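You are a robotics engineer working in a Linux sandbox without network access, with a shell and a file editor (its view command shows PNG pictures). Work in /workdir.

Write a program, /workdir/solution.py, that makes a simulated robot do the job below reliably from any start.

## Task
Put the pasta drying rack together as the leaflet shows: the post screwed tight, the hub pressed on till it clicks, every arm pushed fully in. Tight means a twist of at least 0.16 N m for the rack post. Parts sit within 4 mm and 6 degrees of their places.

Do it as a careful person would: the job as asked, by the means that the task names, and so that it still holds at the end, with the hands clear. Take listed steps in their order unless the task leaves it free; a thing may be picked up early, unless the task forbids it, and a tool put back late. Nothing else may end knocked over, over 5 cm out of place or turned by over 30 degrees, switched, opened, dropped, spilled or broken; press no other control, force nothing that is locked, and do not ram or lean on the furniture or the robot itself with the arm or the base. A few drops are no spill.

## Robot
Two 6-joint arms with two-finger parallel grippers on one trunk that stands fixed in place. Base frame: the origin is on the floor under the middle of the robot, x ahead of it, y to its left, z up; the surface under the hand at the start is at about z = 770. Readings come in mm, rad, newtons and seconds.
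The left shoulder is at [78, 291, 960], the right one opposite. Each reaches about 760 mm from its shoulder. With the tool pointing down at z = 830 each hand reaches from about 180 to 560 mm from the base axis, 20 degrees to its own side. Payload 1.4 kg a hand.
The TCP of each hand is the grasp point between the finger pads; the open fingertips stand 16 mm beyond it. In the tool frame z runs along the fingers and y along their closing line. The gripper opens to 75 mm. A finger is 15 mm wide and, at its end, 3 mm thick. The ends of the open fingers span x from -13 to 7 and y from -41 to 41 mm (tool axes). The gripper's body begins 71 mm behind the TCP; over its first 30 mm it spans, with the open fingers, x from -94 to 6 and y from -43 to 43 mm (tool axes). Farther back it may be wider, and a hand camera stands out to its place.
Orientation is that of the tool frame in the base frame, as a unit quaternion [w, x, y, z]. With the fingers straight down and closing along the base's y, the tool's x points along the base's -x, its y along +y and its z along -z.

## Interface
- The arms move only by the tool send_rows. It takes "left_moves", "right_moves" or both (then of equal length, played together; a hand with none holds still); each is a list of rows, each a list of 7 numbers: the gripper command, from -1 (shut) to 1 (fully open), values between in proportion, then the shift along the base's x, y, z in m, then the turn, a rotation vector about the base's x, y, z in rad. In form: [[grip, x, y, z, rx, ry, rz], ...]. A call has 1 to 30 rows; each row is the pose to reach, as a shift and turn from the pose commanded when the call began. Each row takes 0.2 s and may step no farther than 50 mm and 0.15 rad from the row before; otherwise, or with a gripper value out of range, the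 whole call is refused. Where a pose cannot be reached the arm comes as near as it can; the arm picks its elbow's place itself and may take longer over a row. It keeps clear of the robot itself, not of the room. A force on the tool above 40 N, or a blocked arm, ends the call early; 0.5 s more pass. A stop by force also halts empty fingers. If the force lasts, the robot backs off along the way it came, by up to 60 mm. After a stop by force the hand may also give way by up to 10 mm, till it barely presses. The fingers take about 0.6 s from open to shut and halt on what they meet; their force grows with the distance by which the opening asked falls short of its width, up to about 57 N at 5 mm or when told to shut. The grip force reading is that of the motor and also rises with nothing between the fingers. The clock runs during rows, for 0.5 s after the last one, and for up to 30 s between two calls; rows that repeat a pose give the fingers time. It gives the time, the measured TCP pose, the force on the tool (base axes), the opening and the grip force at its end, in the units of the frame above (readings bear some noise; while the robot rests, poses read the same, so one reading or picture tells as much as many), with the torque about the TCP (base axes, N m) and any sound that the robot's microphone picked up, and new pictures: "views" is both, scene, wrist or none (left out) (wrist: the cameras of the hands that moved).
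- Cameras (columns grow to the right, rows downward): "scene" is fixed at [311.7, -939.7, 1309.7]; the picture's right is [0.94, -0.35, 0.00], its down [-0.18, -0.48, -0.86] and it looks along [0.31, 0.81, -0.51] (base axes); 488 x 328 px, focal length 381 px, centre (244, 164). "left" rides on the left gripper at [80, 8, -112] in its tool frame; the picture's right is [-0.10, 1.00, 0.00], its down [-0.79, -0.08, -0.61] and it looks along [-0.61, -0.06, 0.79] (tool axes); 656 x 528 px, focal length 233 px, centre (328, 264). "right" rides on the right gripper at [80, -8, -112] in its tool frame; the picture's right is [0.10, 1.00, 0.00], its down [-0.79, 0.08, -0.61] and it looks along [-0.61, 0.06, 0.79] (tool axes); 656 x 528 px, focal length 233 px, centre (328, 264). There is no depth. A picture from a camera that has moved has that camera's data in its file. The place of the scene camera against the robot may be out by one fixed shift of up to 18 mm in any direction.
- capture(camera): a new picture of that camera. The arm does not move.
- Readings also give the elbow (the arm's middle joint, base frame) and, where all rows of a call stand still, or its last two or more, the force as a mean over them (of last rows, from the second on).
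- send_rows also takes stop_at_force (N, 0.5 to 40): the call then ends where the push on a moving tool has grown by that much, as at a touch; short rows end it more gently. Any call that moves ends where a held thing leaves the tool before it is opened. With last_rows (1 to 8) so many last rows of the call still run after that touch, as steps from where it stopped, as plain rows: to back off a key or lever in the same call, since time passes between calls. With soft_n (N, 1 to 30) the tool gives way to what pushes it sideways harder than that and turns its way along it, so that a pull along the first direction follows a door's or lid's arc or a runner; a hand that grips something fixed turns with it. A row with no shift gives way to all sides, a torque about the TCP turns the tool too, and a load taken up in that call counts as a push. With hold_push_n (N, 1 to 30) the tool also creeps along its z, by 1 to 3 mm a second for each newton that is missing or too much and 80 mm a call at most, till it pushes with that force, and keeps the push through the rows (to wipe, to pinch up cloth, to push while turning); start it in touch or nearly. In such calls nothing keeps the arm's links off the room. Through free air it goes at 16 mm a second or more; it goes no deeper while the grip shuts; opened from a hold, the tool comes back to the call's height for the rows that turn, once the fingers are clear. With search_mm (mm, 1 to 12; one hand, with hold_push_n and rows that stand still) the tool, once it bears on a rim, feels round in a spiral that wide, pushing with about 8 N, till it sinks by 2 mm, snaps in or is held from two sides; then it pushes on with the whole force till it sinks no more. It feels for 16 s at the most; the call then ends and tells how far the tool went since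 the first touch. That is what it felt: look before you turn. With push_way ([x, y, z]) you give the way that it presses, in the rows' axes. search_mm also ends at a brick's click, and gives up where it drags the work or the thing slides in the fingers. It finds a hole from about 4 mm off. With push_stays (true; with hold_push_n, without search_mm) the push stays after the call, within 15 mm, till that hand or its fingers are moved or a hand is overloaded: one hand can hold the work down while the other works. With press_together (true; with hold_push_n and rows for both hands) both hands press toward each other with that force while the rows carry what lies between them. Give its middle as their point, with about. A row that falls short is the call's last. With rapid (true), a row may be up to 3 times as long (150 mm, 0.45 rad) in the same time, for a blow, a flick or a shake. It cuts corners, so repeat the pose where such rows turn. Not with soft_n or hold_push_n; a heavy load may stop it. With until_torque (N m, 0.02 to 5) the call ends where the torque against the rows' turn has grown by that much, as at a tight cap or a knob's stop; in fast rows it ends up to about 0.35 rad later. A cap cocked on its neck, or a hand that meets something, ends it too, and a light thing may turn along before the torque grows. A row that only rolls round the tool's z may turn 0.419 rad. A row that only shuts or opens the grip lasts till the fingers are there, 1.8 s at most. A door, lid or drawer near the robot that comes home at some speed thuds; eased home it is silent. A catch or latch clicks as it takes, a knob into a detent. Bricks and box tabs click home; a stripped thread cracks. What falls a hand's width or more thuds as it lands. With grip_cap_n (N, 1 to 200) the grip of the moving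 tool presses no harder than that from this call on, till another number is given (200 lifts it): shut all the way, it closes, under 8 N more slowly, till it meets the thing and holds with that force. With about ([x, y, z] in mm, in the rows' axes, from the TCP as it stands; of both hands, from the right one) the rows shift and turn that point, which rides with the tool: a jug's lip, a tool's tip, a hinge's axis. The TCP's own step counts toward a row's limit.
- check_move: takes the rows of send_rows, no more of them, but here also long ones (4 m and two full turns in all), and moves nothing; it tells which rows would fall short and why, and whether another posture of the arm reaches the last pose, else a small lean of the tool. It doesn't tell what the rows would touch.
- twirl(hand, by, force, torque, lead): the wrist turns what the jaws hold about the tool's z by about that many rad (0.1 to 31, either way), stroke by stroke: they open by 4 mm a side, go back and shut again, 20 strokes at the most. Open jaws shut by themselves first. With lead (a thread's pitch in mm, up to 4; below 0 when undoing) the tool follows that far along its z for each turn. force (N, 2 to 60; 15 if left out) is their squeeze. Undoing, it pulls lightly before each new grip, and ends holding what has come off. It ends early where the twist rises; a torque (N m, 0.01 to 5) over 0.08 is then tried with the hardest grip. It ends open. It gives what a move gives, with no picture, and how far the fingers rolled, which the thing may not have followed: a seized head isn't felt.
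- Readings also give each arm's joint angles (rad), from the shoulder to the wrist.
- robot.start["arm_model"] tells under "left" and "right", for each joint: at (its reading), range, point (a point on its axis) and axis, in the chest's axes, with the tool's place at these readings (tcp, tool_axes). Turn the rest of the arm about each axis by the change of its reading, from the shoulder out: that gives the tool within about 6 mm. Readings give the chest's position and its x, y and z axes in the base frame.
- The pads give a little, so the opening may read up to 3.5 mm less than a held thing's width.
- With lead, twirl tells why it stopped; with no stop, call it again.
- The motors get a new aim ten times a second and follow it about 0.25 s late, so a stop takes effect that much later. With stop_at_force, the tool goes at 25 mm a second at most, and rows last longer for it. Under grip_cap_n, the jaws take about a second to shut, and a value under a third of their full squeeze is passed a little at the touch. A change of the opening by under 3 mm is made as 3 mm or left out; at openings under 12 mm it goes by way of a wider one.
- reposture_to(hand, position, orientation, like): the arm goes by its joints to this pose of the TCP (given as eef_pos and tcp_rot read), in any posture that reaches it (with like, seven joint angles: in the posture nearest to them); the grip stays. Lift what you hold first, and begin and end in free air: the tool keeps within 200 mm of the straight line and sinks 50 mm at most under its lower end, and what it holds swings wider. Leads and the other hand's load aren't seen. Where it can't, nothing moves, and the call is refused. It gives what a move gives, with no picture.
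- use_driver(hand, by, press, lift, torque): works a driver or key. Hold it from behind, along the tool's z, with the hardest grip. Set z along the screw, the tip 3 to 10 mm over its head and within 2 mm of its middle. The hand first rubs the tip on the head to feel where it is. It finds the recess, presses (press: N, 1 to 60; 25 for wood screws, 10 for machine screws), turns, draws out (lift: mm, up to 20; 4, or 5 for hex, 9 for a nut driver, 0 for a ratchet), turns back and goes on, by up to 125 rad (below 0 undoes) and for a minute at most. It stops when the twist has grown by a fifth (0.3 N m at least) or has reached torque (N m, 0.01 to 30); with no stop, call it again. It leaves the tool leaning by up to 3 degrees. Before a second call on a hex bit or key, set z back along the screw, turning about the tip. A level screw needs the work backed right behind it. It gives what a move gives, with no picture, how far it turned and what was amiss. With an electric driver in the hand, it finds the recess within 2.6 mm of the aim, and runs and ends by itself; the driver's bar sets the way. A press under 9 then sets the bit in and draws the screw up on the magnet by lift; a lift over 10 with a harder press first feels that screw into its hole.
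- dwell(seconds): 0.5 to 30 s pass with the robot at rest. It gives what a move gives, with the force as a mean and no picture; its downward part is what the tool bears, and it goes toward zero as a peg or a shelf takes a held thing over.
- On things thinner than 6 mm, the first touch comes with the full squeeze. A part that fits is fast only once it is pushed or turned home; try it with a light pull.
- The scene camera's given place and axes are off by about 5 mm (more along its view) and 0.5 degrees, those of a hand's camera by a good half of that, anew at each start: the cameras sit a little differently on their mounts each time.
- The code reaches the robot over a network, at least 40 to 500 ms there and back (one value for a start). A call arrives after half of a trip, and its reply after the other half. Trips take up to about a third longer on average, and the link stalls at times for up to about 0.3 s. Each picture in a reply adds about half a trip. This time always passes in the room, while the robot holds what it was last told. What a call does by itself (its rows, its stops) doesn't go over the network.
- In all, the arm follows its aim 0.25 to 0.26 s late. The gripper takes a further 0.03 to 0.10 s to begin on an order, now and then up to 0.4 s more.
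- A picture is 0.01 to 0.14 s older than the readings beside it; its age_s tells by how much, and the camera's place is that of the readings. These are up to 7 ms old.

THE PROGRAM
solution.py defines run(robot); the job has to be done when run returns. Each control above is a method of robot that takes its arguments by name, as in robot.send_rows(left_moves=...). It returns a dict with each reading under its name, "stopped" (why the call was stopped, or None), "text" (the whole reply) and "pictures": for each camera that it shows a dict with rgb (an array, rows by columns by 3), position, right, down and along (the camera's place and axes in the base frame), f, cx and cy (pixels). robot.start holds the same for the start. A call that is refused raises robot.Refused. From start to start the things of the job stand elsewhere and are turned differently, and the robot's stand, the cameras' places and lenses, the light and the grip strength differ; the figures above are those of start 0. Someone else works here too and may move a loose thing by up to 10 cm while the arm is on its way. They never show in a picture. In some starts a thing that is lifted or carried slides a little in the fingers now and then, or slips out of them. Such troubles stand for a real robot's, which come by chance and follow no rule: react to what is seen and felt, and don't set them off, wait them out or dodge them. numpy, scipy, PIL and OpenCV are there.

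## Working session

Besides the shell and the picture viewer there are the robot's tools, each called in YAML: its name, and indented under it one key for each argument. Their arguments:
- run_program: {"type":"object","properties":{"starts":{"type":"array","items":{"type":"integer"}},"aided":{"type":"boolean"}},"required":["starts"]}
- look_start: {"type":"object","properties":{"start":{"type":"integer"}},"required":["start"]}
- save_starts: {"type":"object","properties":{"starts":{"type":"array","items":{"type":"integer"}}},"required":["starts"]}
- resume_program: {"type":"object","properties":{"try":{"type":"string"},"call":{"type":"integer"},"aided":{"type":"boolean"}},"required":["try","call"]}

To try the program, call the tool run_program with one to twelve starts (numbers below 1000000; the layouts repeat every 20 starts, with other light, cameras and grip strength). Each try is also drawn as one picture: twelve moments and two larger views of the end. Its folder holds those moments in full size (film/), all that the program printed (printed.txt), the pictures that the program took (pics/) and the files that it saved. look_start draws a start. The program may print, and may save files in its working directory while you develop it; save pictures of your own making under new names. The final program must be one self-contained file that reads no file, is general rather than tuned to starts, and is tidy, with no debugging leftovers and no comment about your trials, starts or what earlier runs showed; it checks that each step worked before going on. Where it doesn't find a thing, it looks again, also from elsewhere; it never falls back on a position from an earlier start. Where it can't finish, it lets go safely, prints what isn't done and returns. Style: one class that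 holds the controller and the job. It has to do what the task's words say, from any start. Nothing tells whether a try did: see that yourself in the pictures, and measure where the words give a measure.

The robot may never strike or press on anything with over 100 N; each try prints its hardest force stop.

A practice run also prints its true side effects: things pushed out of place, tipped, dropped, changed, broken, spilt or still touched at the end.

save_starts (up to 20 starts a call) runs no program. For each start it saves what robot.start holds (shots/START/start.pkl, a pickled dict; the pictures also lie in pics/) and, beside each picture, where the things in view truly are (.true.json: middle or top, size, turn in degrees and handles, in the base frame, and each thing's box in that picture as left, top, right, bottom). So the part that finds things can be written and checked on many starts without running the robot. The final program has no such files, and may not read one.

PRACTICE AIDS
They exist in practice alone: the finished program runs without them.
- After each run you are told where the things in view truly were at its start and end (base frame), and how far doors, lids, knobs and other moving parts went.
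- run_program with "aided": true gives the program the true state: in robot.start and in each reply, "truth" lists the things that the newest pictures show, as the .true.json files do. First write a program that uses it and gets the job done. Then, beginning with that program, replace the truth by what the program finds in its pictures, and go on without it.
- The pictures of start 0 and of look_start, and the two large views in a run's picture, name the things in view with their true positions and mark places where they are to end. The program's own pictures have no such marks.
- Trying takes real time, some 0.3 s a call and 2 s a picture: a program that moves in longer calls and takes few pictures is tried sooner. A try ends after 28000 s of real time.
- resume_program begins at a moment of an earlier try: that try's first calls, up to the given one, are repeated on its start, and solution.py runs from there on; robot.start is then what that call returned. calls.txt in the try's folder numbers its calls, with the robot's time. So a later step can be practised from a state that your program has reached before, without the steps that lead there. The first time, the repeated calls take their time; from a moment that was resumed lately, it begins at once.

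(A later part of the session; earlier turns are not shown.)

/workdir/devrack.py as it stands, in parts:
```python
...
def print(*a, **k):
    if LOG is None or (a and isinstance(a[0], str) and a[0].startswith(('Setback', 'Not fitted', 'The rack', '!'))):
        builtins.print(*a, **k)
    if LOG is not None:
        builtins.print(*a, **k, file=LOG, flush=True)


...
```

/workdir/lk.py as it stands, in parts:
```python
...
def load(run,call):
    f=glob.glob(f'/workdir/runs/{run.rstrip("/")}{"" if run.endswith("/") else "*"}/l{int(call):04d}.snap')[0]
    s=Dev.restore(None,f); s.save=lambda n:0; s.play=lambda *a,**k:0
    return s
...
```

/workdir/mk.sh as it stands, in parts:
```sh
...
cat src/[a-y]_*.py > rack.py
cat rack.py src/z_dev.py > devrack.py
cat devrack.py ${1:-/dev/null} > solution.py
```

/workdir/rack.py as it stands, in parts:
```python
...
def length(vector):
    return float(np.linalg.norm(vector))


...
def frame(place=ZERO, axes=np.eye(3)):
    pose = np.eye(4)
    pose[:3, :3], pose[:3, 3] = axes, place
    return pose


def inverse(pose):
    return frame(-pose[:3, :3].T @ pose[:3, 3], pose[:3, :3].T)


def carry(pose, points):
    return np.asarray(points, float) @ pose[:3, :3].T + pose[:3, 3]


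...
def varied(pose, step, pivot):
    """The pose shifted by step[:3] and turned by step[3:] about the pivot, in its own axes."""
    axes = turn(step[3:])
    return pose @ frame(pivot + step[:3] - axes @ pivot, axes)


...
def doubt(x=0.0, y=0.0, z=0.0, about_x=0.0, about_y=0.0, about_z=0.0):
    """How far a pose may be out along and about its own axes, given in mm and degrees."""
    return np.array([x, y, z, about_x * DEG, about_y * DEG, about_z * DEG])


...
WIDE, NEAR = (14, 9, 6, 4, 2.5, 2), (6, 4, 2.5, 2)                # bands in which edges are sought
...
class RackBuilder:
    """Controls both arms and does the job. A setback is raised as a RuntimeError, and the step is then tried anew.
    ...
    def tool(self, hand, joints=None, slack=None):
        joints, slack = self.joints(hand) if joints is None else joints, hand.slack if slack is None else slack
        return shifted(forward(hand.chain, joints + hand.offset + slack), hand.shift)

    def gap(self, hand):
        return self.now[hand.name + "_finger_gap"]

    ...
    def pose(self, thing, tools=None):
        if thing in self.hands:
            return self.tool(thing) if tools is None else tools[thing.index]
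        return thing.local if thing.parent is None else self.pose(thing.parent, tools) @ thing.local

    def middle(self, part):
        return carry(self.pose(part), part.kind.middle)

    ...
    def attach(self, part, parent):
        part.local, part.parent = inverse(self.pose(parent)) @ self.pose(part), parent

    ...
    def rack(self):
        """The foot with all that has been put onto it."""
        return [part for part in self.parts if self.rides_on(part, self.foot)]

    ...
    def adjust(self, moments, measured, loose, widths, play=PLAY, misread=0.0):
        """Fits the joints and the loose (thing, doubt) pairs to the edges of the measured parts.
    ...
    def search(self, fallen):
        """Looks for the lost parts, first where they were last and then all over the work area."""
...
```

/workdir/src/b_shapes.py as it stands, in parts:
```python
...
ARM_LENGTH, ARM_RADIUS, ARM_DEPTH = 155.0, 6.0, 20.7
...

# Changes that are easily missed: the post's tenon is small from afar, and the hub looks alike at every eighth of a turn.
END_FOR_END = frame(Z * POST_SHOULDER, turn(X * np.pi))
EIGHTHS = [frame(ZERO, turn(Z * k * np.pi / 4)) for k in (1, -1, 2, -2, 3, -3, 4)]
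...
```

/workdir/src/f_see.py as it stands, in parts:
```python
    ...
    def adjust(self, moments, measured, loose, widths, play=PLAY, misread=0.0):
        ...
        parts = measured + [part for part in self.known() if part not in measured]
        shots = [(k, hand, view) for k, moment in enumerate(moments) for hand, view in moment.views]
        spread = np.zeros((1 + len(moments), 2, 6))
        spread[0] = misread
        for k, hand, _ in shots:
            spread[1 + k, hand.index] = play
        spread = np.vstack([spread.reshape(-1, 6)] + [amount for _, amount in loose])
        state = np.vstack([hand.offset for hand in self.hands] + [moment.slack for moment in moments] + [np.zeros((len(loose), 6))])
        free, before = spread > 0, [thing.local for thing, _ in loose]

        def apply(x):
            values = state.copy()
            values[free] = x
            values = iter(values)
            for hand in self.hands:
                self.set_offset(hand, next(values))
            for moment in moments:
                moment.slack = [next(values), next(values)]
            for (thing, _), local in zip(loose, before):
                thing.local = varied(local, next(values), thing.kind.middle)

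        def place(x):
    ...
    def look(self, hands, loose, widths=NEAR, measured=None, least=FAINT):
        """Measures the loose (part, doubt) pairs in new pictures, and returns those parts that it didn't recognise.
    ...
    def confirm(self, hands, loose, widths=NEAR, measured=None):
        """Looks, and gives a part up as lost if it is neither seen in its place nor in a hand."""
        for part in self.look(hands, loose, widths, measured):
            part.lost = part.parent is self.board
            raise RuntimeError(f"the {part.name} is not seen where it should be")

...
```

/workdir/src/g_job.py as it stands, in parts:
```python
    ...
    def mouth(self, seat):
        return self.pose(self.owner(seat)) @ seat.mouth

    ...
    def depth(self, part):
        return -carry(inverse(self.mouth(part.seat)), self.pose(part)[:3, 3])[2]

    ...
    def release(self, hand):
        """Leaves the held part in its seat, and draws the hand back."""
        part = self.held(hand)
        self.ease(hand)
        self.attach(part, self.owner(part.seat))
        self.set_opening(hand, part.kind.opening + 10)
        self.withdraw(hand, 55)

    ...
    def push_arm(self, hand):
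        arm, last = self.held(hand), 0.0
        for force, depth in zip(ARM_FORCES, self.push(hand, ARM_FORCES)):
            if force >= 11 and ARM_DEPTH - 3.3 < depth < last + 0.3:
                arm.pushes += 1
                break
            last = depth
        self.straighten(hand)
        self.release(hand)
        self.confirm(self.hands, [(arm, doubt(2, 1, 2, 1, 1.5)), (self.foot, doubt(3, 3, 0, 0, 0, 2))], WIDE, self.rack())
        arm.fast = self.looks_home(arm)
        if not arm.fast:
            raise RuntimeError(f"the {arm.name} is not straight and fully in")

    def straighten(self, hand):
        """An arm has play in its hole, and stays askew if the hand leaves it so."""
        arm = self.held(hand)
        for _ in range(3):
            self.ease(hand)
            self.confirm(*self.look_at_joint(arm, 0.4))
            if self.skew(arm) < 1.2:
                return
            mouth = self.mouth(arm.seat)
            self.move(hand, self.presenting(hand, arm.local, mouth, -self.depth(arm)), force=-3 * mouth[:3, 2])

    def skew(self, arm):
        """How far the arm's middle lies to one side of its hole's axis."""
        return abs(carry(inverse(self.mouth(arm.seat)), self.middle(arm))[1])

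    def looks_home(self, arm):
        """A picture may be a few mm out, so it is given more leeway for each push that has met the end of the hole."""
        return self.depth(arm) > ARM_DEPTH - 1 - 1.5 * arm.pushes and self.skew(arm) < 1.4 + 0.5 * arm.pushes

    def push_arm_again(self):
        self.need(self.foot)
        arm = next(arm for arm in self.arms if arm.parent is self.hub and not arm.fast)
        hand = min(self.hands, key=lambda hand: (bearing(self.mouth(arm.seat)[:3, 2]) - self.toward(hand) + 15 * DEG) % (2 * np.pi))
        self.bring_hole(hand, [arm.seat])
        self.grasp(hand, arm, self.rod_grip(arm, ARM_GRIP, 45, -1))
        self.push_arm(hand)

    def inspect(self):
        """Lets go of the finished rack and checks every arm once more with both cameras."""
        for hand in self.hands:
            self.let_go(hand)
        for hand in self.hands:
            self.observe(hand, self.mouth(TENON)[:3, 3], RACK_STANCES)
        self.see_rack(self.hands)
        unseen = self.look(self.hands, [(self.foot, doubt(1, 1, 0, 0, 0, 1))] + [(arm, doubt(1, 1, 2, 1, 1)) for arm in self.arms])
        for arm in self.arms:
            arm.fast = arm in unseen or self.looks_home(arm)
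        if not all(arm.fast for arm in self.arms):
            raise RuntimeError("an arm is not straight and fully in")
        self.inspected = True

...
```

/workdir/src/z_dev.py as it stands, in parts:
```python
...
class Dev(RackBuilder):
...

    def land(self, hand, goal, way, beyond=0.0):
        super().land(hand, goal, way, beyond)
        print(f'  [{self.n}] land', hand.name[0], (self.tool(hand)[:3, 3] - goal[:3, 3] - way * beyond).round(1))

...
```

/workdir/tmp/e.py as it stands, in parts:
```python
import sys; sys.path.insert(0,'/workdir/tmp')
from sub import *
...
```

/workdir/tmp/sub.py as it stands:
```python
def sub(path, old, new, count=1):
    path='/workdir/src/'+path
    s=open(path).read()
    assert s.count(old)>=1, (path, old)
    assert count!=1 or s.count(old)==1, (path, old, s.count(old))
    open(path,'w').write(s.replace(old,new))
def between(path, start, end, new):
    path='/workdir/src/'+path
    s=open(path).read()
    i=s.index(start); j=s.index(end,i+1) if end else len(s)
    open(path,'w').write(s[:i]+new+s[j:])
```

```bash
cd /workdir && cat > tmp/knob.py <<'E'
import sys,glob,re; sys.path.insert(0,'/workdir')
from lk import *
rows=[]
for run in sorted(g for a in sys.argv[1:] for g in glob.glob(f'runs/{a}*')):
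    L=open(run+('/log.txt' if glob.glob(run+'/log.txt') else '/printed.txt')).read().split('\n')
    for i,(a,b) in enumerate(zip(L,L[1:])):
        if 'stroke ' in a and ' look ' in b and 'LOST' not in b:
            n=int(b.split(']')[0].split('[')[1]); s=load(run[5:]+'/',n)
            if not s.hub.fast or s.work_place is None: continue
            h=s.spec[0][0]; h=s.hands[h.index]
            m=re.search(r'stroke (.) (-?\d+)->(-?\d+) got (-?\d+)',a); k=re.search(r'foot:\S+ \S+ \[(\S+) (\S+) \S+ \S+ \S+ (\S+)\]',b)
            lands=[]; j=i-1
            while ' land ' in L[j]: lands.insert(0,float(L[j].split()[-1].rstrip(']'))); j-=1
            t=inverse(s.pose(s.hub))@s.tool(h)
            rows.append((m[1],int(m[2]),int(m[2])-int(m[4]),float(k[3]),t[2,3]-48,lands,s.now[h.name+'_grip_force'],s.gap(h),np.hypot(*t[:2,3]),(t[:2,3]@t[:2,2])/length(t[:2,2])))
import pickle; pickle.dump(rows,open('tmp/knob.pkl','wb'))
for r in sorted(rows,key=lambda r:-r[3])[:400:max(1,len(rows)//60)]: print(r[0],'yaw',r[1],'by',r[2],'slip',r[3],'z',round(r[4],1),'fwd',round(r[9],1),r[5],'grip',r[6],r[7])
E
python3 tmp/knob.py 037
```

```text
l yaw -1 by 82 slip 17.7 z -3.8 fwd 0.7 [] grip 58.9 26.0
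l yaw -10 by 57 slip 16.7 z -2.8 fwd -0.5 [10.8, -5.8, -3.4] grip 58.8 26.0
l yaw 1 by 54 slip 16.4 z -1.2 fwd 1.1 [-1.8] grip 55.8 25.7
r yaw 84 by 89 slip 14.1 z -0.4 fwd -0.6 [-2.4] grip 55.4 26.3
r yaw 85 by 91 slip 14.0 z -0.8 fwd -1.3 [] grip 55.8 26.3
r yaw 67 by 32 slip 13.8 z -3.5 fwd 1.5 [-1.5] grip 59.0 26.0
r yaw 89 by 95 slip 13.4 z 0.5 fwd -0.3 [] grip 55.8 26.2
r yaw 85 by 91 slip 12.3 z -1.1 fwd -1.4 [] grip 58.8 26.0
l yaw -4 by 54 slip 12.0 z -1.3 fwd 1.3 [-1.6] grip 55.1 26.3
r yaw 90 by 99 slip 11.6 z 0.5 fwd -0.7 [-3.6, -0.7] grip 49.9 26.4
r yaw 89 by 94 slip 11.2 z -0.7 fwd -0.9 [-3.8, 0.2] grip 55.3 26.3
l yaw 0 by 81 slip 10.8 z 4.0 fwd -0.3 [1.9] grip 56.1 26.2
r yaw 90 by 92 slip 10.5 z -4.6 fwd -1.5 [-3.6, -2.1] grip 54.4 26.3
r yaw 84 by 91 slip 10.3 z 1.8 fwd 0.6 [] grip 52.1 26.4
l yaw -4 by 54 slip 9.9 z -0.8 fwd 1.1 [] grip 56.2 26.2
l yaw -37 by 13 slip 8.3 z -0.9 fwd 0.8 [-2.3] grip 49.8 26.4
l yaw -30 by 19 slip 8.0 z 1.2 fwd 1.2 [-5.4, -0.2] grip 56.3 26.4
r yaw 90 by 95 slip 8.0 z 1.9 fwd 0.3 [] grip 49.7 26.4
r yaw 79 by 89 slip 7.7 z -1.7 fwd -0.5 [-1.3] grip 57.3 26.4
r yaw 79 by 91 slip 7.3 z -2.9 fwd -0.4 [] grip 57.0 26.4
l yaw -24 by 26 slip 7.3 z -1.4 fwd 2.0 [-2.8] grip 56.3 26.2
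r yaw 46 by 12 slip 7.0 z -2.0 fwd -2.1 [] grip 50.0 26.4
l yaw -4 by 59 slip 6.9 z -0.3 fwd -0.1 [-0.9] grip 56.8 26.4
l yaw -1 by 81 slip 6.3 z 4.1 fwd -0.3 [-5.9, -5.3, 4.2] grip 57.1 26.4
l yaw -35 by 15 slip 6.3 z -1.1 fwd 2.2 [-1.7] grip 56.0 26.2
l yaw -31 by 20 slip 6.1 z -2.5 fwd -0.9 [] grip 55.3 26.3
l yaw -1 by 81 slip 5.9 z -1.1 fwd 0.3 [] grip 50.4 26.4
l yaw -29 by 21 slip 5.8 z 1.9 fwd 1.2 [-5.3, 0.2] grip 56.9 26.4
l yaw -25 by 26 slip 5.8 z 2.8 fwd 1.1 [-5.2, 0.9] grip 55.7 26.2
l yaw -32 by 19 slip 5.7 z 2.1 fwd 0.1 [-3.2, 1.7] grip 54.2 26.3
l yaw -10 by 53 slip 5.5 z -0.5 fwd 0.2 [] grip 58.7 26.3
l yaw -31 by 20 slip 5.4 z -0.6 fwd -0.3 [-3.7, -0.9] grip 55.9 26.2
l yaw -37 by 14 slip 5.3 z 0.3 fwd 0.5 [-1.3] grip 52.3 26.4
r yaw 90 by 92 slip 5.0 z -0.9 fwd -1.2 [-3.9, -1.1] grip 55.7 26.5
l yaw -4 by 57 slip 5.0 z 2.0 fwd -0.2 [2.6] grip 50.1 26.7
l yaw -14 by 48 slip 4.9 z -1.7 fwd 1.2 [5.4, -0.5] grip 59.2 26.5
l yaw -17 by 35 slip 4.8 z -1.9 fwd -1.0 [-1.6] grip 58.7 26.3
l yaw -34 by 17 slip 4.8 z 0.5 fwd 0.4 [-4.0, 3.2, -0.1] grip 51.0 26.5
l yaw -31 by 19 slip 4.5 z -2.8 fwd -0.2 [] grip 55.4 26.5
l yaw -26 by 24 slip 4.4 z 1.5 fwd -1.2 [-4.9, 1.3] grip 59.0 26.0
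r yaw 89 by 91 slip 4.4 z -0.0 fwd -0.1 [] grip 55.2 26.3
l yaw -10 by 44 slip 4.3 z -3.6 fwd -0.6 [7.4, -3.7, -2.1] grip 58.9 26.3
r yaw 47 by 12 slip 3.9 z -1.4 fwd 1.8 [-3.6, -1.4] grip 55.0 26.5
l yaw -6 by 76 slip 3.9 z -1.8 fwd 0.3 [] grip 56.0 26.2
r yaw 84 by 89 slip 3.7 z -0.7 fwd -0.8 [-2.6] grip 55.3 26.5
r yaw 94 by 90 slip 3.6 z -4.4 fwd -0.5 [-4.0, -1.7] grip 51.0 26.5
l yaw -1 by 87 slip 3.6 z 1.7 fwd 0.3 [] grip 50.9 26.3
r yaw 86 by 82 slip 3.4 z -1.3 fwd 0.4 [] grip 49.8 26.4
r yaw 47 by 11 slip 3.4 z -0.9 fwd -0.2 [-4.7, -1.4] grip 51.7 26.4
r yaw 90 by 94 slip 3.4 z -0.9 fwd 0.2 [] grip 52.0 26.4
r yaw 48 by 13 slip 3.3 z 0.7 fwd 0.7 [-5.7, 0.7] grip 58.8 26.2
r yaw 50 by 15 slip 3.1 z 0.2 fwd -0.0 [-3.9, -0.1] grip 58.8 26.0
r yaw 49 by 14 slip 2.7 z -1.2 fwd -1.8 [-3.3, -2.0] grip 55.9 26.2
r yaw 85 by 91 slip 2.5 z -0.9 fwd -1.3 [-0.5] grip 55.1 26.5
l yaw 0 by 82 slip 2.5 z 2.2 fwd 0.7 [] grip 55.4 26.3
r yaw 89 by 93 slip 2.3 z -0.7 fwd 0.9 [] grip 51.8 26.7
r yaw 90 by 88 slip 2.2 z -3.8 fwd -1.6 [-4.4, -1.5] grip 55.3 26.3
r yaw 49 by 14 slip 2.0 z 0.2 fwd 0.5 [-5.4, 0.0] grip 55.0 26.5
l yaw 0 by 82 slip 1.8 z -2.5 fwd -1.6 [-2.2] grip 49.4 26.4
r yaw 86 by 101 slip 1.7 z 1.7 fwd -1.0 [] grip 58.8 26.4
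l yaw 0 by 83 slip 1.6 z -1.6 fwd -0.7 [-2.9] grip 55.9 26.5
l yaw -5 by 73 slip 1.6 z 2.6 fwd 0.7 [] grip 56.2 26.5
r yaw 85 by 88 slip 1.5 z 0.1 fwd -0.5 [] grip 59.3 26.8
l yaw -6 by 71 slip 1.3 z 2.2 fwd 0.8 [] grip 54.5 26.6
l yaw -38 by 13 slip 1.3 z 1.8 fwd 1.8 [-3.4, 1.8] grip 55.3 26.3
l yaw -2 by 81 slip 1.3 z 1.0 fwd 0.4 [] grip 50.3 26.5
l yaw -1 by 81 slip 1.3 z 0.6 fwd 0.9 [] grip 50.0 26.7
r yaw 83 by 93 slip 1.3 z 3.0 fwd -0.6 [] grip 55.9 26.5
r yaw 89 by 93 slip 1.2 z 4.5 fwd 0.1 [] grip 56.1 26.9
l yaw -1 by 81 slip 1.2 z -0.9 fwd 0.2 [] grip 52.4 26.7
l yaw 1 by 53 slip 1.0 z -3.4 fwd -0.4 [] grip 59.3 26.4
l yaw -1 by 81 slip 1.0 z 0.3 fwd 0.7 [] grip 59.0 26.4
l yaw -30 by 21 slip 1.0 z -1.5 fwd -0.7 [] grip 49.6 26.4
r yaw 84 by 88 slip 0.9 z -3.0 fwd -1.6 [-5.1, 3.5, -3.0] grip 54.9 26.5
r yaw 85 by 91 slip 0.9 z -0.8 fwd -1.4 [-1.0] grip 55.0 26.3
l yaw -6 by 71 slip 0.9 z -2.9 fwd -0.0 [] grip 55.2 26.5
l yaw -6 by 71 slip 0.9 z -2.5 fwd -0.4 [] grip 56.9 26.7
l yaw -1 by 82 slip 0.8 z -0.6 fwd 0.3 [] grip 58.9 26.6
l yaw -6 by 71 slip 0.8 z -0.6 fwd 0.5 [] grip 55.2 26.6
r yaw 79 by 98 slip 0.8 z -0.3 fwd 0.3 [] grip 56.9 26.7
r yaw 89 by 90 slip 0.8 z 1.3 fwd -0.8 [] grip 55.9 26.7
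r yaw 90 by 90 slip 0.8 z -3.4 fwd -1.5 [-4.8, -0.3] grip 55.1 26.3
l yaw -4 by 54 slip 0.7 z 0.8 fwd 0.8 [] grip 55.3 26.6
l yaw 0 by 82 slip 0.7 z -1.1 fwd -1.9 [-1.6] grip 54.3 26.3
l yaw -6 by 77 slip 0.6 z -0.7 fwd -0.0 [-0.6] grip 55.0 26.5
l yaw -4 by 55 slip 0.6 z 0.1 fwd -0.8 [] grip 52.1 26.7
l yaw -1 by 77 slip 0.6 z 2.2 fwd 0.6 [] grip 51.9 26.7
l yaw -1 by 81 slip 0.5 z 5.6 fwd -1.4 [-6.2, -6.0, 5.1] grip 57.2 26.4
l yaw -5 by 53 slip 0.5 z -0.3 fwd -0.7 [] grip 50.6 26.5
r yaw 54 by 16 slip 0.5 z 1.2 fwd 1.0 [-5.1, 0.2] grip 55.0 26.3
l yaw -1 by 81 slip 0.5 z 2.2 fwd 0.3 [] grip 55.2 26.3
l yaw -1 by 68 slip 0.4 z -0.2 fwd -1.1 [] grip 56.4 26.7
r yaw 85 by 93 slip 0.3 z -1.8 fwd -1.2 [] grip 59.1 26.4
l yaw -6 by 71 slip 0.3 z 1.6 fwd 0.3 [] grip 54.9 26.5
l yaw -26 by 26 slip 0.3 z -2.2 fwd -1.2 [] grip 54.8 26.6
l yaw -6 by 71 slip 0.3 z 1.3 fwd 0.0 [] grip 51.8 26.4
l yaw -6 by 77 slip 0.2 z -1.0 fwd -0.3 [] grip 54.8 26.5
r yaw 60 by 47 slip 0.2 z 1.3 fwd 1.0 [-0.4] grip 55.9 26.7
l yaw -33 by 18 slip 0.2 z -0.6 fwd 0.5 [-1.4, -1.0] grip 55.5 26.5
l yaw -1 by 87 slip 0.2 z 1.8 fwd -0.9 [0.1] grip 51.4 26.5
l yaw -6 by 72 slip 0.2 z -0.9 fwd 1.1 [] grip 56.0 26.5
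l yaw -27 by 24 slip 0.2 z 0.2 fwd -1.6 [-5.0, -0.5] grip 55.6 26.5
l yaw -31 by 20 slip 0.2 z 0.8 fwd -0.2 [] grip 54.8 26.3
l yaw -36 by 15 slip 0.1 z 1.9 fwd 0.3 [-3.8, 1.8] grip 54.6 26.6
r yaw 50 by 15 slip 0.1 z -2.1 fwd 1.3 [-2.9] grip 56.6 26.7
l yaw 1 by 54 slip 0.1 z 0.1 fwd -1.1 [] grip 55.0 26.3
l yaw -27 by 24 slip 0.1 z -0.5 fwd -2.4 [] grip 51.5 26.4
l yaw -39 by 12 slip 0.0 z 0.9 fwd 0.2 [-4.3, 0.4] grip 54.8 26.5
l yaw -35 by 15 slip 0.0 z 0.4 fwd 1.2 [-5.4, -0.9] grip 56.6 26.7
r yaw 93 by 89 slip 0.0 z -4.8 fwd -0.9 [-3.2, -1.1] grip 51.2 26.5
l yaw -32 by 19 slip -0.1 z 0.9 fwd 1.6 [-4.3, -0.1] grip 59.6 26.8
l yaw -11 by 57 slip -0.1 z 0.2 fwd -2.4 [] grip 58.6 26.3
r yaw 47 by 13 slip -0.1 z -0.4 fwd 0.3 [-5.4, -0.8] grip 54.6 26.6
r yaw 94 by 95 slip -0.2 z -4.0 fwd 0.7 [-3.6, -1.0, 2.2] grip 51.2 26.5
r yaw 47 by 12 slip -0.2 z 0.5 fwd -0.1 [-5.0, -0.2] grip 55.1 26.3
r yaw 85 by 93 slip -0.3 z -0.7 fwd -1.0 [] grip 58.7 26.5
l yaw -11 by 61 slip -0.4 z 8.3 fwd -0.2 [] grip 59.5 26.0
r yaw 50 by 17 slip -0.6 z 0.9 fwd 0.8 [-5.5, 0.3] grip 55.1 26.6
r yaw 50 by 15 slip -0.8 z 0.3 fwd 0.7 [-4.1, -1.2] grip 59.1 26.5
```

```bash
cd /workdir && python3 - <<'E'
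import sys; sys.path.insert(0,'/workdir/tmp')
from sub import *
sub('f_see.py','''        free, before = spread > 0, [thing.local for thing, _ in loose]
''','''        free, before = spread > 0, [thing.local for thing, _ in loose]
        pivots = [Z * thing.seat.depth / 2 if thing.parent in self.parts else thing.kind.middle for thing, _ in loose]
''')
sub('f_see.py','''            for (thing, _), local in zip(loose, before):
                thing.local = varied(local, next(values), thing.kind.middle)
''','''            for (thing, _), local, pivot in zip(loose, before, pivots):
                thing.local = varied(local, next(values), pivot)
''')
sub('f_see.py','''        """Looks, and gives a part up as lost if it is neither seen in its place nor in a hand."""
        for part in self.look(hands, loose, widths, measured):
            part.lost = part.parent is self.board
''','''        """Looks, and gives a part up as lost if it isn't seen in its place, unless it is fast or in a hand."""
        for part in self.look(hands, loose, widths, measured):
            if not part.fast and part.parent not in self.hands:
                self.attach(part, self.board)
                part.lost = True
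''')
sub('b_shapes.py','''
# Changes that are easily missed''','''SEATED = varied(frame(-Z * ARM_DEPTH), doubt(about_y=2.5), Z * ARM_DEPTH / 2)     # an arm in its hole: it droops by its play

# Changes that are easily missed''')
between('g_job.py','''        self.straighten(hand)
        self.release(hand)''','''    def straighten(''','''        self.straighten(hand)
        self.release(hand)
        arm.local = arm.seat.mouth @ frame(Z * max(0.0, ARM_DEPTH - self.depth(arm))) @ SEATED
        self.confirm(self.hands, [(arm, doubt(0.3, 0.3, 2, 2, 1)), (self.foot, doubt(3, 3, 0, 0, 0, 2))], WIDE, self.rack())
        self.judge(arm)
        if not arm.fast:
            raise RuntimeError(f"the {arm.name} is not straight and fully in")

''')
between('g_job.py','''    def looks_home(''','''    def push_arm_again(''','''    def judge(self, arm):
        """Whether the arm is home. A picture may be a few mm out, so each push that has met the end of the hole earns leeway."""
        arm.fast = self.depth(arm) > ARM_DEPTH - 1 - 1.5 * arm.pushes and self.skew(arm) < 1.4 + 0.5 * arm.pushes
        if arm.fast:
            arm.local = arm.seat.mouth @ SEATED

''')
between('g_job.py','''        unseen = self.look(self.hands, [(self.foot, doubt(1, 1, 0, 0, 0, 1))]''','''        if not all(arm.fast''','''        self.look(self.hands, [(self.foot, doubt(1, 1, 0, 0, 0, 1))] + [(arm, doubt(0, 0, 2, 2, 0.1)) for arm in self.arms], WIDE)
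        for arm in self.arms:
            self.judge(arm)
''')
between('z_dev.py','''    def looks_home(''','''    def land(''','''    def judge(self, arm):
        txt = f'  [{self.n}] home? {arm.name} depth {self.depth(arm):.1f} skew {self.skew(arm):.1f} pushes {arm.pushes}'
        super().judge(arm)
        print(('' if arm.fast else '!') + txt)

''')
E
./mk.sh tmp/t_full.py
cat > tmp/insp.py <<'E'
import sys,glob; sys.path.insert(0,'/workdir')
from lk import *
for run in sorted(glob.glob(f'runs/{sys.argv[1]}*'))[int(sys.argv[2])::2]:
    if not glob.glob(run+'/c*inspect.snap'): continue
    n=int(sorted(glob.glob(run+'/l*.snap'))[-1][-9:-5])
    s=load(run[5:]+'/',n)
    for a in s.arms: a.local=a.seat.mouth@SEATED
    RackBuilder.look(s,s.hands,[(s.foot, doubt(4, 4, 0, 0, 0, 5))],WIDE,s.rack())
    t=time.time(); un=RackBuilder.look(s,s.hands, [(s.foot, doubt(1, 1, 0, 0, 0, 1))] + [(arm, doubt(0, 0, 2, 2, 0.1)) for arm in s.arms], WIDE)
    q=[carry(inverse(s.mouth(a.seat)),s.middle(a)) for a in s.arms]
    print(run[5:],'side',np.array([x[1] for x in q]).round(1),'depth',np.array([s.depth(a) for a in s.arms]).round(1),[p.name for p in un],round(time.time()-t))
    out=[]
    for f in sorted(glob.glob(run+'/l*.snap')):
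        s=load(run[5:]+'/',int(f[-9:-5])); hands,loose,W,m=s.spec; arm=loose[0][0]
        if arm in s.arms and arm.parent is s.hub and len(hands)==2:
            arm.local = arm.seat.mouth @ frame(Z * max(0.0, ARM_DEPTH - s.depth(arm))) @ SEATED
            un=RackBuilder.look(s,s.hands, [(arm, doubt(0.3, 0.3, 2, 2, 1)), (s.foot, doubt(3, 3, 0, 0, 0, 2))], WIDE, s.rack())
            q=carry(inverse(s.mouth(arm.seat)),s.middle(arm))
            out.append(f'{arm.name[-1]}:{q[1]:.1f},{q[0]:.1f},{s.depth(arm):.1f}'+'LOST'*bool(un))
    print('    ',' '.join(out),flush=True)
E
export OMP_NUM_THREADS=1; python3 tmp/insp.py 037 0 > tmp/o1.txt & python3 tmp/insp.py 037 1 > tmp/o2.txt; wait; cat tmp/o1.txt tmp/o2.txt
```

```text
037_start41 side [-0.1 1 0.2 0.9 0.7 0.9 1.3 1.3] depth [21.1 22.1 21.7 21.3 21.7 21.2 20.5 20.9] [] 1
     4:0.2,2.8,20.8 1:-0.7,2.8,20.8 6:-0.2,2.9,20.6 3:-0.4,2.8,20.5 2:0.3,2.8,20.6 5:0.5,2.9,20.7 7:0.9,2.7,20.8 8:0.3,2.7,20.4
037_start43 side [-2.9 1.6 1.5 1.6 2.1 1.6 1.7 2.2] depth [21 20.8 21.7 21 21.2 21 20.1 20.5] [] 1
     2:-0.3,2.9,20.6 3:-0.4,2.8,20.7 4:-0.9,2.9,20.5 1:-0.7,2.7,21.2 5:-0.1,2.8,20.5 6:0.5,2.8,20.7 7:-0.5,3.2,21.1 8:0.5,3.1,19.8
037_start45 side [1.6 1.5 1.7 1.1 0.3 1.5 2.1 1.7] depth [21.1 21.7 20.9 20.9 20.8 20.8 20.7 20.3] [] 1
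     5:-0.4,2.9,20.3 2:0.2,2.9,21.2 1:-0.5,2.9,20.6 4:-0.3,2.8,21.1 3:0.4,2.9,20.1 6:0.3,3.0,20.4 7:0.4,3.0,20.7 8:0.2,2.9,20.4
037_start47 side [-0.4 -0.7 1.3 1.2 1.5 1.1 0.6 0.2] depth [20.7 21 20.7 20.7 20.7 21 20 20.3] [] 1
     4:-0.4,3.0,20.5 2:-0.4,3.0,20.7 1:-0.5,2.9,20.1 3:-0.5,3.3,21.0 5:0.6,3.0,20.2 6:0.8,2.7,19.7 8:0.0,2.9,20.3 7:-0.0,3.3,20.6
037_start51 side [0.3 0.1 0.3 0.4 0.8 1.1 1 0.7] depth [20.9 21.6 22.6 21 22.1 21.9 20.9 21.1] [] 2
     4:-0.5,3.1,20.6 1:-0.4,3.0,20.3 3:-0.6,3.0,20.7 2:-0.6,2.8,20.2 6:0.9,2.6,20.3 5:0.8,2.8,20.5 7:0.8,2.9,20.6 8:-0.3,2.4,20.4
037_start42 side [1.7 1.3 1.6 1.9 1.1 1.5 2.1 1.8] depth [21.1 21.5 21.2 21.6 21.1 21.2 20.8 20.6] [] 2
     5:-0.2,2.9,20.5 2:-0.2,2.8,20.7 1:-0.3,2.7,19.9 3:-0.4,2.5,20.5 4:0.6,2.8,19.8 6:0.5,2.9,20.3 7:0.6,2.9,20.5 8:0.1,2.8,20.8
037_start44 side [1.5 -0.3 0.5 0.9 -0.3 0.2 0.4 0.7] depth [21.8 21.1 22 21.4 21.4 21.5 20.5 20.7] [] 1
     5:-0.4,3.0,20.7 2:-0.4,3.1,20.5 1:0.2,2.9,20.2 4:-0.2,3.2,20.7 3:0.8,2.9,20.1 6:0.3,3.0,19.9 7:1.0,3.2,19.7 8:0.5,3.3,20.9
037_start46 side [1.6 1.9 2.1 1.8 1.7 2 1.7 -2.4] depth [20.3 20.9 21 20.8 21 20.2 19.5 20.5] [] 3
     4:-0.5,2.9,20.4 2:-0.0,2.8,20.8 1:-0.9,2.7,20.4 5:-0.4,2.8,20.4 3:0.4,2.8,20.1 6:0.1,3.0,20.7 7:0.2,3.0,20.1 8:-1.1,3.9,21.3
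037_start48 side [0.9 0.5 0.8 0.9 1.5 4.3 1.2 1.3] depth [20.8 20.7 21.3 20.9 21.5 22 20.3 20.2] [] 1
     4:-0.7,2.8,20.3 2:-0.8,2.8,20.5 1:-0.1,2.6,20.8 3:-0.3,2.5,20.1 5:0.8,2.6,19.5 6:0.5,2.7,20.3 7:0.4,2.5,18.9 8:0.1,2.5,19.1
037_start50 side [1.6 1.1 0.6 0.4 1.1 1.7 1.6 1.5] depth [20.9 20.7 21.4 21.1 21 21.4 20.4 20.1] [] 2
     5:-0.3,2.9,20.4 3:-0.3,2.9,20.6 1:-0.4,2.7,20.7 4:-0.8,2.8,20.7 6:0.5,2.7,21.0 2:0.2,3.0,19.9 7:0.5,2.9,20.7 8:0.2,2.9,19.9
037_start52 side [1.5 1.1 1.8 1.7 -0.7 1.7 2 2.3] depth [20.9 21.8 20.8 20.8 21.3 21.1 20.7 20.4] [] 1
     4:-0.0,2.8,20.6 2:-0.3,2.8,21.0 1:-0.4,2.6,20.6 3:-0.4,2.8,21.1 5:-2.6,2.8,20.3 6:0.6,3.0,20.3 7:0.3,2.7,20.9 8:0.3,3.0,21.1
```

```bash
cd /workdir && cat > tmp/insp.py <<'E'
import sys,glob; sys.path.insert(0,'/workdir')
from lk import *
def examine(s,m,arm):
    local,fits=arm.local,[]
    for skew in (0,-3,3):
        arm.local=varied(local,doubt(about_x=skew),Z*ARM_DEPTH/2)
        fits.append(RackBuilder.adjust(s,[m],s.rack(),[(arm,doubt(0,0,2,1,float(sys.argv[3])))],NEAR))
    k=s.rack().index(arm); sc=[2*r.matched[k]-r.shown[k] for r in fits]
    b=int(np.argmax(np.array(sc)-[0,5,5])); fits[b].accept()
    q=carry(inverse(s.mouth(arm.seat)),s.middle(arm))
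    return f'{arm.name[-1]}:{q[1]:.1f},{s.depth(arm):.1f}({fits[b].matched[k]/max(fits[b].shown[k],1):.2f})'
for run in sorted(glob.glob(f'runs/{sys.argv[1]}*'))[int(sys.argv[2])::2]:
    if not glob.glob(run+'/c*inspect.snap'): continue
    n=int(sorted(glob.glob(run+'/l*.snap'))[-1][-9:-5])
    s=load(run[5:]+'/',n)
    for a in s.arms: a.local=a.seat.mouth@SEATED
    RackBuilder.look(s,s.hands,[(s.foot, doubt(4, 4, 0, 0, 0, 5))],WIDE,s.rack()); m=s.seen
    out=[]
    for a in s.arms:
        out.append(examine(s,m,a)); a.local=a.seat.mouth@SEATED
    print(run[9:],' '.join(out))
    out=[]
    for f in sorted(glob.glob(run+'/l*.snap')):
        s=load(run[5:]+'/',int(f[-9:-5])); hands,loose,W,m=s.spec; arm=loose[0][0]
        if arm in s.arms and arm.parent is s.hub and len(hands)==2:
            for a in s.arms:
                if a.fast: a.local=a.seat.mouth@SEATED
            arm.local = arm.seat.mouth @ frame(Z * max(0.0, ARM_DEPTH - s.depth(arm))) @ SEATED
            un=RackBuilder.look(s,s.hands, [(arm, doubt(0, 0, 2, 2, 0.3)), (s.foot, doubt(3, 3, 0, 0, 0, 2))], WIDE, s.rack())
            out.append(examine(s,s.seen,arm)+'LOST'*bool(un))
    print('       ',' '.join(out),flush=True)
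E
export OMP_NUM_THREADS=1; python3 tmp/insp.py 037 0 0.2 > tmp/o1.txt & python3 tmp/insp.py 037 1 0.2 > tmp/o2.txt; wait; cat tmp/o1.txt tmp/o2.txt
```

```text
start41 1:-1.0,20.8(0.98) 2:0.2,21.5(0.93) 3:-1.1,21.2(0.78) 4:-0.3,21.2(0.89) 5:-1.1,20.6(0.94) 6:-0.1,21.2(0.91) 7:0.8,20.4(0.96) 8:0.5,20.3(0.89)
        4:0.2,20.9(0.98) 1:-0.5,20.9(0.95) 6:-0.3,20.6(0.99) 3:-0.1,20.8(0.99) 2:0.7,21.0(0.94) 5:0.9,20.5(0.93) 7:1.2,20.9(0.95) 8:0.8,20.7(0.94)
start43 1:-4.7,20.8(0.95) 2:-0.4,20.9(0.92) 3:-0.5,21.0(1.00) 4:0.5,20.6(0.95) 5:0.3,20.9(0.99) 6:1.0,22.0(0.96) 7:0.1,19.5(0.99) 8:0.7,20.7(0.97)
        2:-0.3,20.5(0.98) 3:-0.3,20.7(0.93) 4:-0.4,20.6(0.98) 1:-0.3,21.2(0.98) 5:0.6,20.5(0.97) 6:1.0,20.5(0.94) 7:0.2,20.1(0.98) 8:0.9,19.9(0.97)
start45 1:-0.2,20.8(0.94) 2:-0.1,21.2(0.97) 3:0.1,20.9(1.00) 4:-0.8,21.0(0.97) 5:-1.3,21.0(0.95) 6:0.2,20.7(0.99) 7:0.7,20.7(0.96) 8:0.6,20.3(0.93)
        5:-0.3,20.2(0.88) 2:0.4,21.2(0.87) 1:0.3,20.5(0.88) 4:0.3,21.1(0.95) 3:1.2,20.0(0.98) 6:0.5,20.5(0.97) 7:1.0,19.5(0.92) 8:0.9,20.3(0.96)
start47 1:-0.6,20.9(0.96) 2:-1.3,20.7(0.98) 3:0.9,20.6(0.99) 4:0.6,21.2(0.97) 5:0.7,20.9(1.00) 6:2.3,22.3(0.97) 7:-0.2,20.0(0.98) 8:-0.3,19.6(0.98)
        4:-0.3,20.4(0.96) 2:-0.3,20.6(0.85) 1:0.4,20.3(0.91) 3:0.2,21.1(0.94) 5:1.1,19.8(0.96) 6:1.7,19.4(0.96) 8:-0.3,20.3(0.98) 7:0.3,20.5(0.98)
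start51 1:-0.4,20.7(0.98) 2:-0.8,21.3(0.77) 3:-0.8,21.2(0.98) 4:-0.5,20.7(0.88) 5:0.6,21.6(0.83) 6:0.6,21.5(0.96) 7:0.8,20.2(0.95) 8:0.2,21.0(0.83)
        4:-0.5,20.5(1.00) 1:-0.4,20.2(0.98) 3:-0.1,20.7(0.99) 2:-0.1,20.3(0.99) 6:1.3,20.9(0.97) 5:1.0,20.6(0.91) 7:0.7,20.6(0.95) 8:-0.0,20.9(0.94)
start42 1:0.2,20.7(0.94) 2:-0.4,20.8(0.99) 3:-0.4,21.2(0.99) 4:-0.8,22.3(0.96) 5:-1.5,21.0(0.69) 6:-0.0,20.9(0.87) 7:0.6,20.4(0.99) 8:0.4,20.6(1.00)
        5:-0.1,20.4(0.97) 2:-0.0,20.7(0.95) 1:-0.1,19.8(0.96) 3:-0.1,20.5(0.92) 4:1.1,20.0(0.97) 6:0.7,20.1(0.95) 7:0.8,20.1(0.98) 8:0.6,20.1(0.97)
start44 1:1.0,20.8(0.96) 2:-0.8,20.5(0.97) 3:0.3,21.1(0.96) 4:0.4,21.1(0.92) 5:-0.6,21.2(0.88) 6:-0.7,21.1(0.99) 7:-0.3,20.5(0.97) 8:0.3,20.3(0.91)
        5:-0.3,20.6(0.99) 2:-0.4,20.4(0.99) 1:0.4,20.2(0.98) 4:0.2,20.7(0.99) 3:1.2,20.1(0.96) 6:0.4,18.9(0.94) 7:0.1,20.3(0.92) 8:0.2,20.4(0.94)
start46 1:0.4,20.1(0.87) 2:0.1,20.6(0.96) 3:0.3,21.0(0.99) 4:0.0,21.0(0.95) 5:0.1,21.2(0.97) 6:1.3,21.0(0.95) 7:0.2,20.2(0.76) 8:-4.1,20.6(0.93)
        4:-0.4,20.4(0.98) 2:0.1,20.8(0.94) 1:-0.4,20.5(0.98) 5:0.0,20.5(0.98) 3:1.0,20.0(0.97) 6:0.8,20.6(0.95) 7:1.2,19.9(0.95) 8:2.4,18.4(0.62)
start48 1:-0.3,20.9(0.96) 2:-0.5,20.8(0.96) 3:-0.5,21.3(0.95) 4:-0.3,21.2(0.83) 5:0.6,21.1(0.94) 6:0.2,21.2(0.80) 7:0.4,20.1(0.94) 8:0.4,20.3(0.86)
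        4:-0.6,20.2(0.97) 2:-0.0,20.5(0.94) 1:-0.0,20.5(0.95) 3:-0.2,20.4(0.97) 5:1.4,20.2(0.94) 6:0.6,20.3(0.95) 7:0.8,19.3(0.92) 8:0.8,19.8(0.90)
start50 1:0.1,20.9(0.97) 2:-0.3,20.8(0.89) 3:-0.7,21.3(0.98) 4:-1.2,21.3(0.98) 5:-1.0,21.0(0.89) 6:0.5,21.6(0.98) 7:0.7,20.7(0.97) 8:0.7,19.8(0.98)
        5:-0.3,20.4(0.98) 3:-0.1,20.6(0.88) 1:-0.1,20.8(0.92) 4:-0.5,20.6(0.97) 6:1.1,20.7(0.99) 2:0.6,19.4(0.95) 7:0.8,20.7(0.98) 8:0.7,19.2(0.99)
start52 1:-0.3,20.7(0.97) 2:-0.5,21.0(0.96) 3:-0.4,20.7(0.97) 4:-0.8,21.0(0.92) 5:-2.5,21.0(1.00) 6:0.2,21.1(0.90) 7:0.5,20.4(0.97) 8:0.5,20.3(0.87)
        4:0.1,20.5(0.85) 2:0.1,21.0(0.86) 1:-0.1,20.8(0.84) 3:0.2,21.0(0.93) 5:-1.9,20.6(0.98) 6:1.0,20.0(0.95) 7:0.8,20.0(0.94) 8:0.9,21.3(0.98)
```

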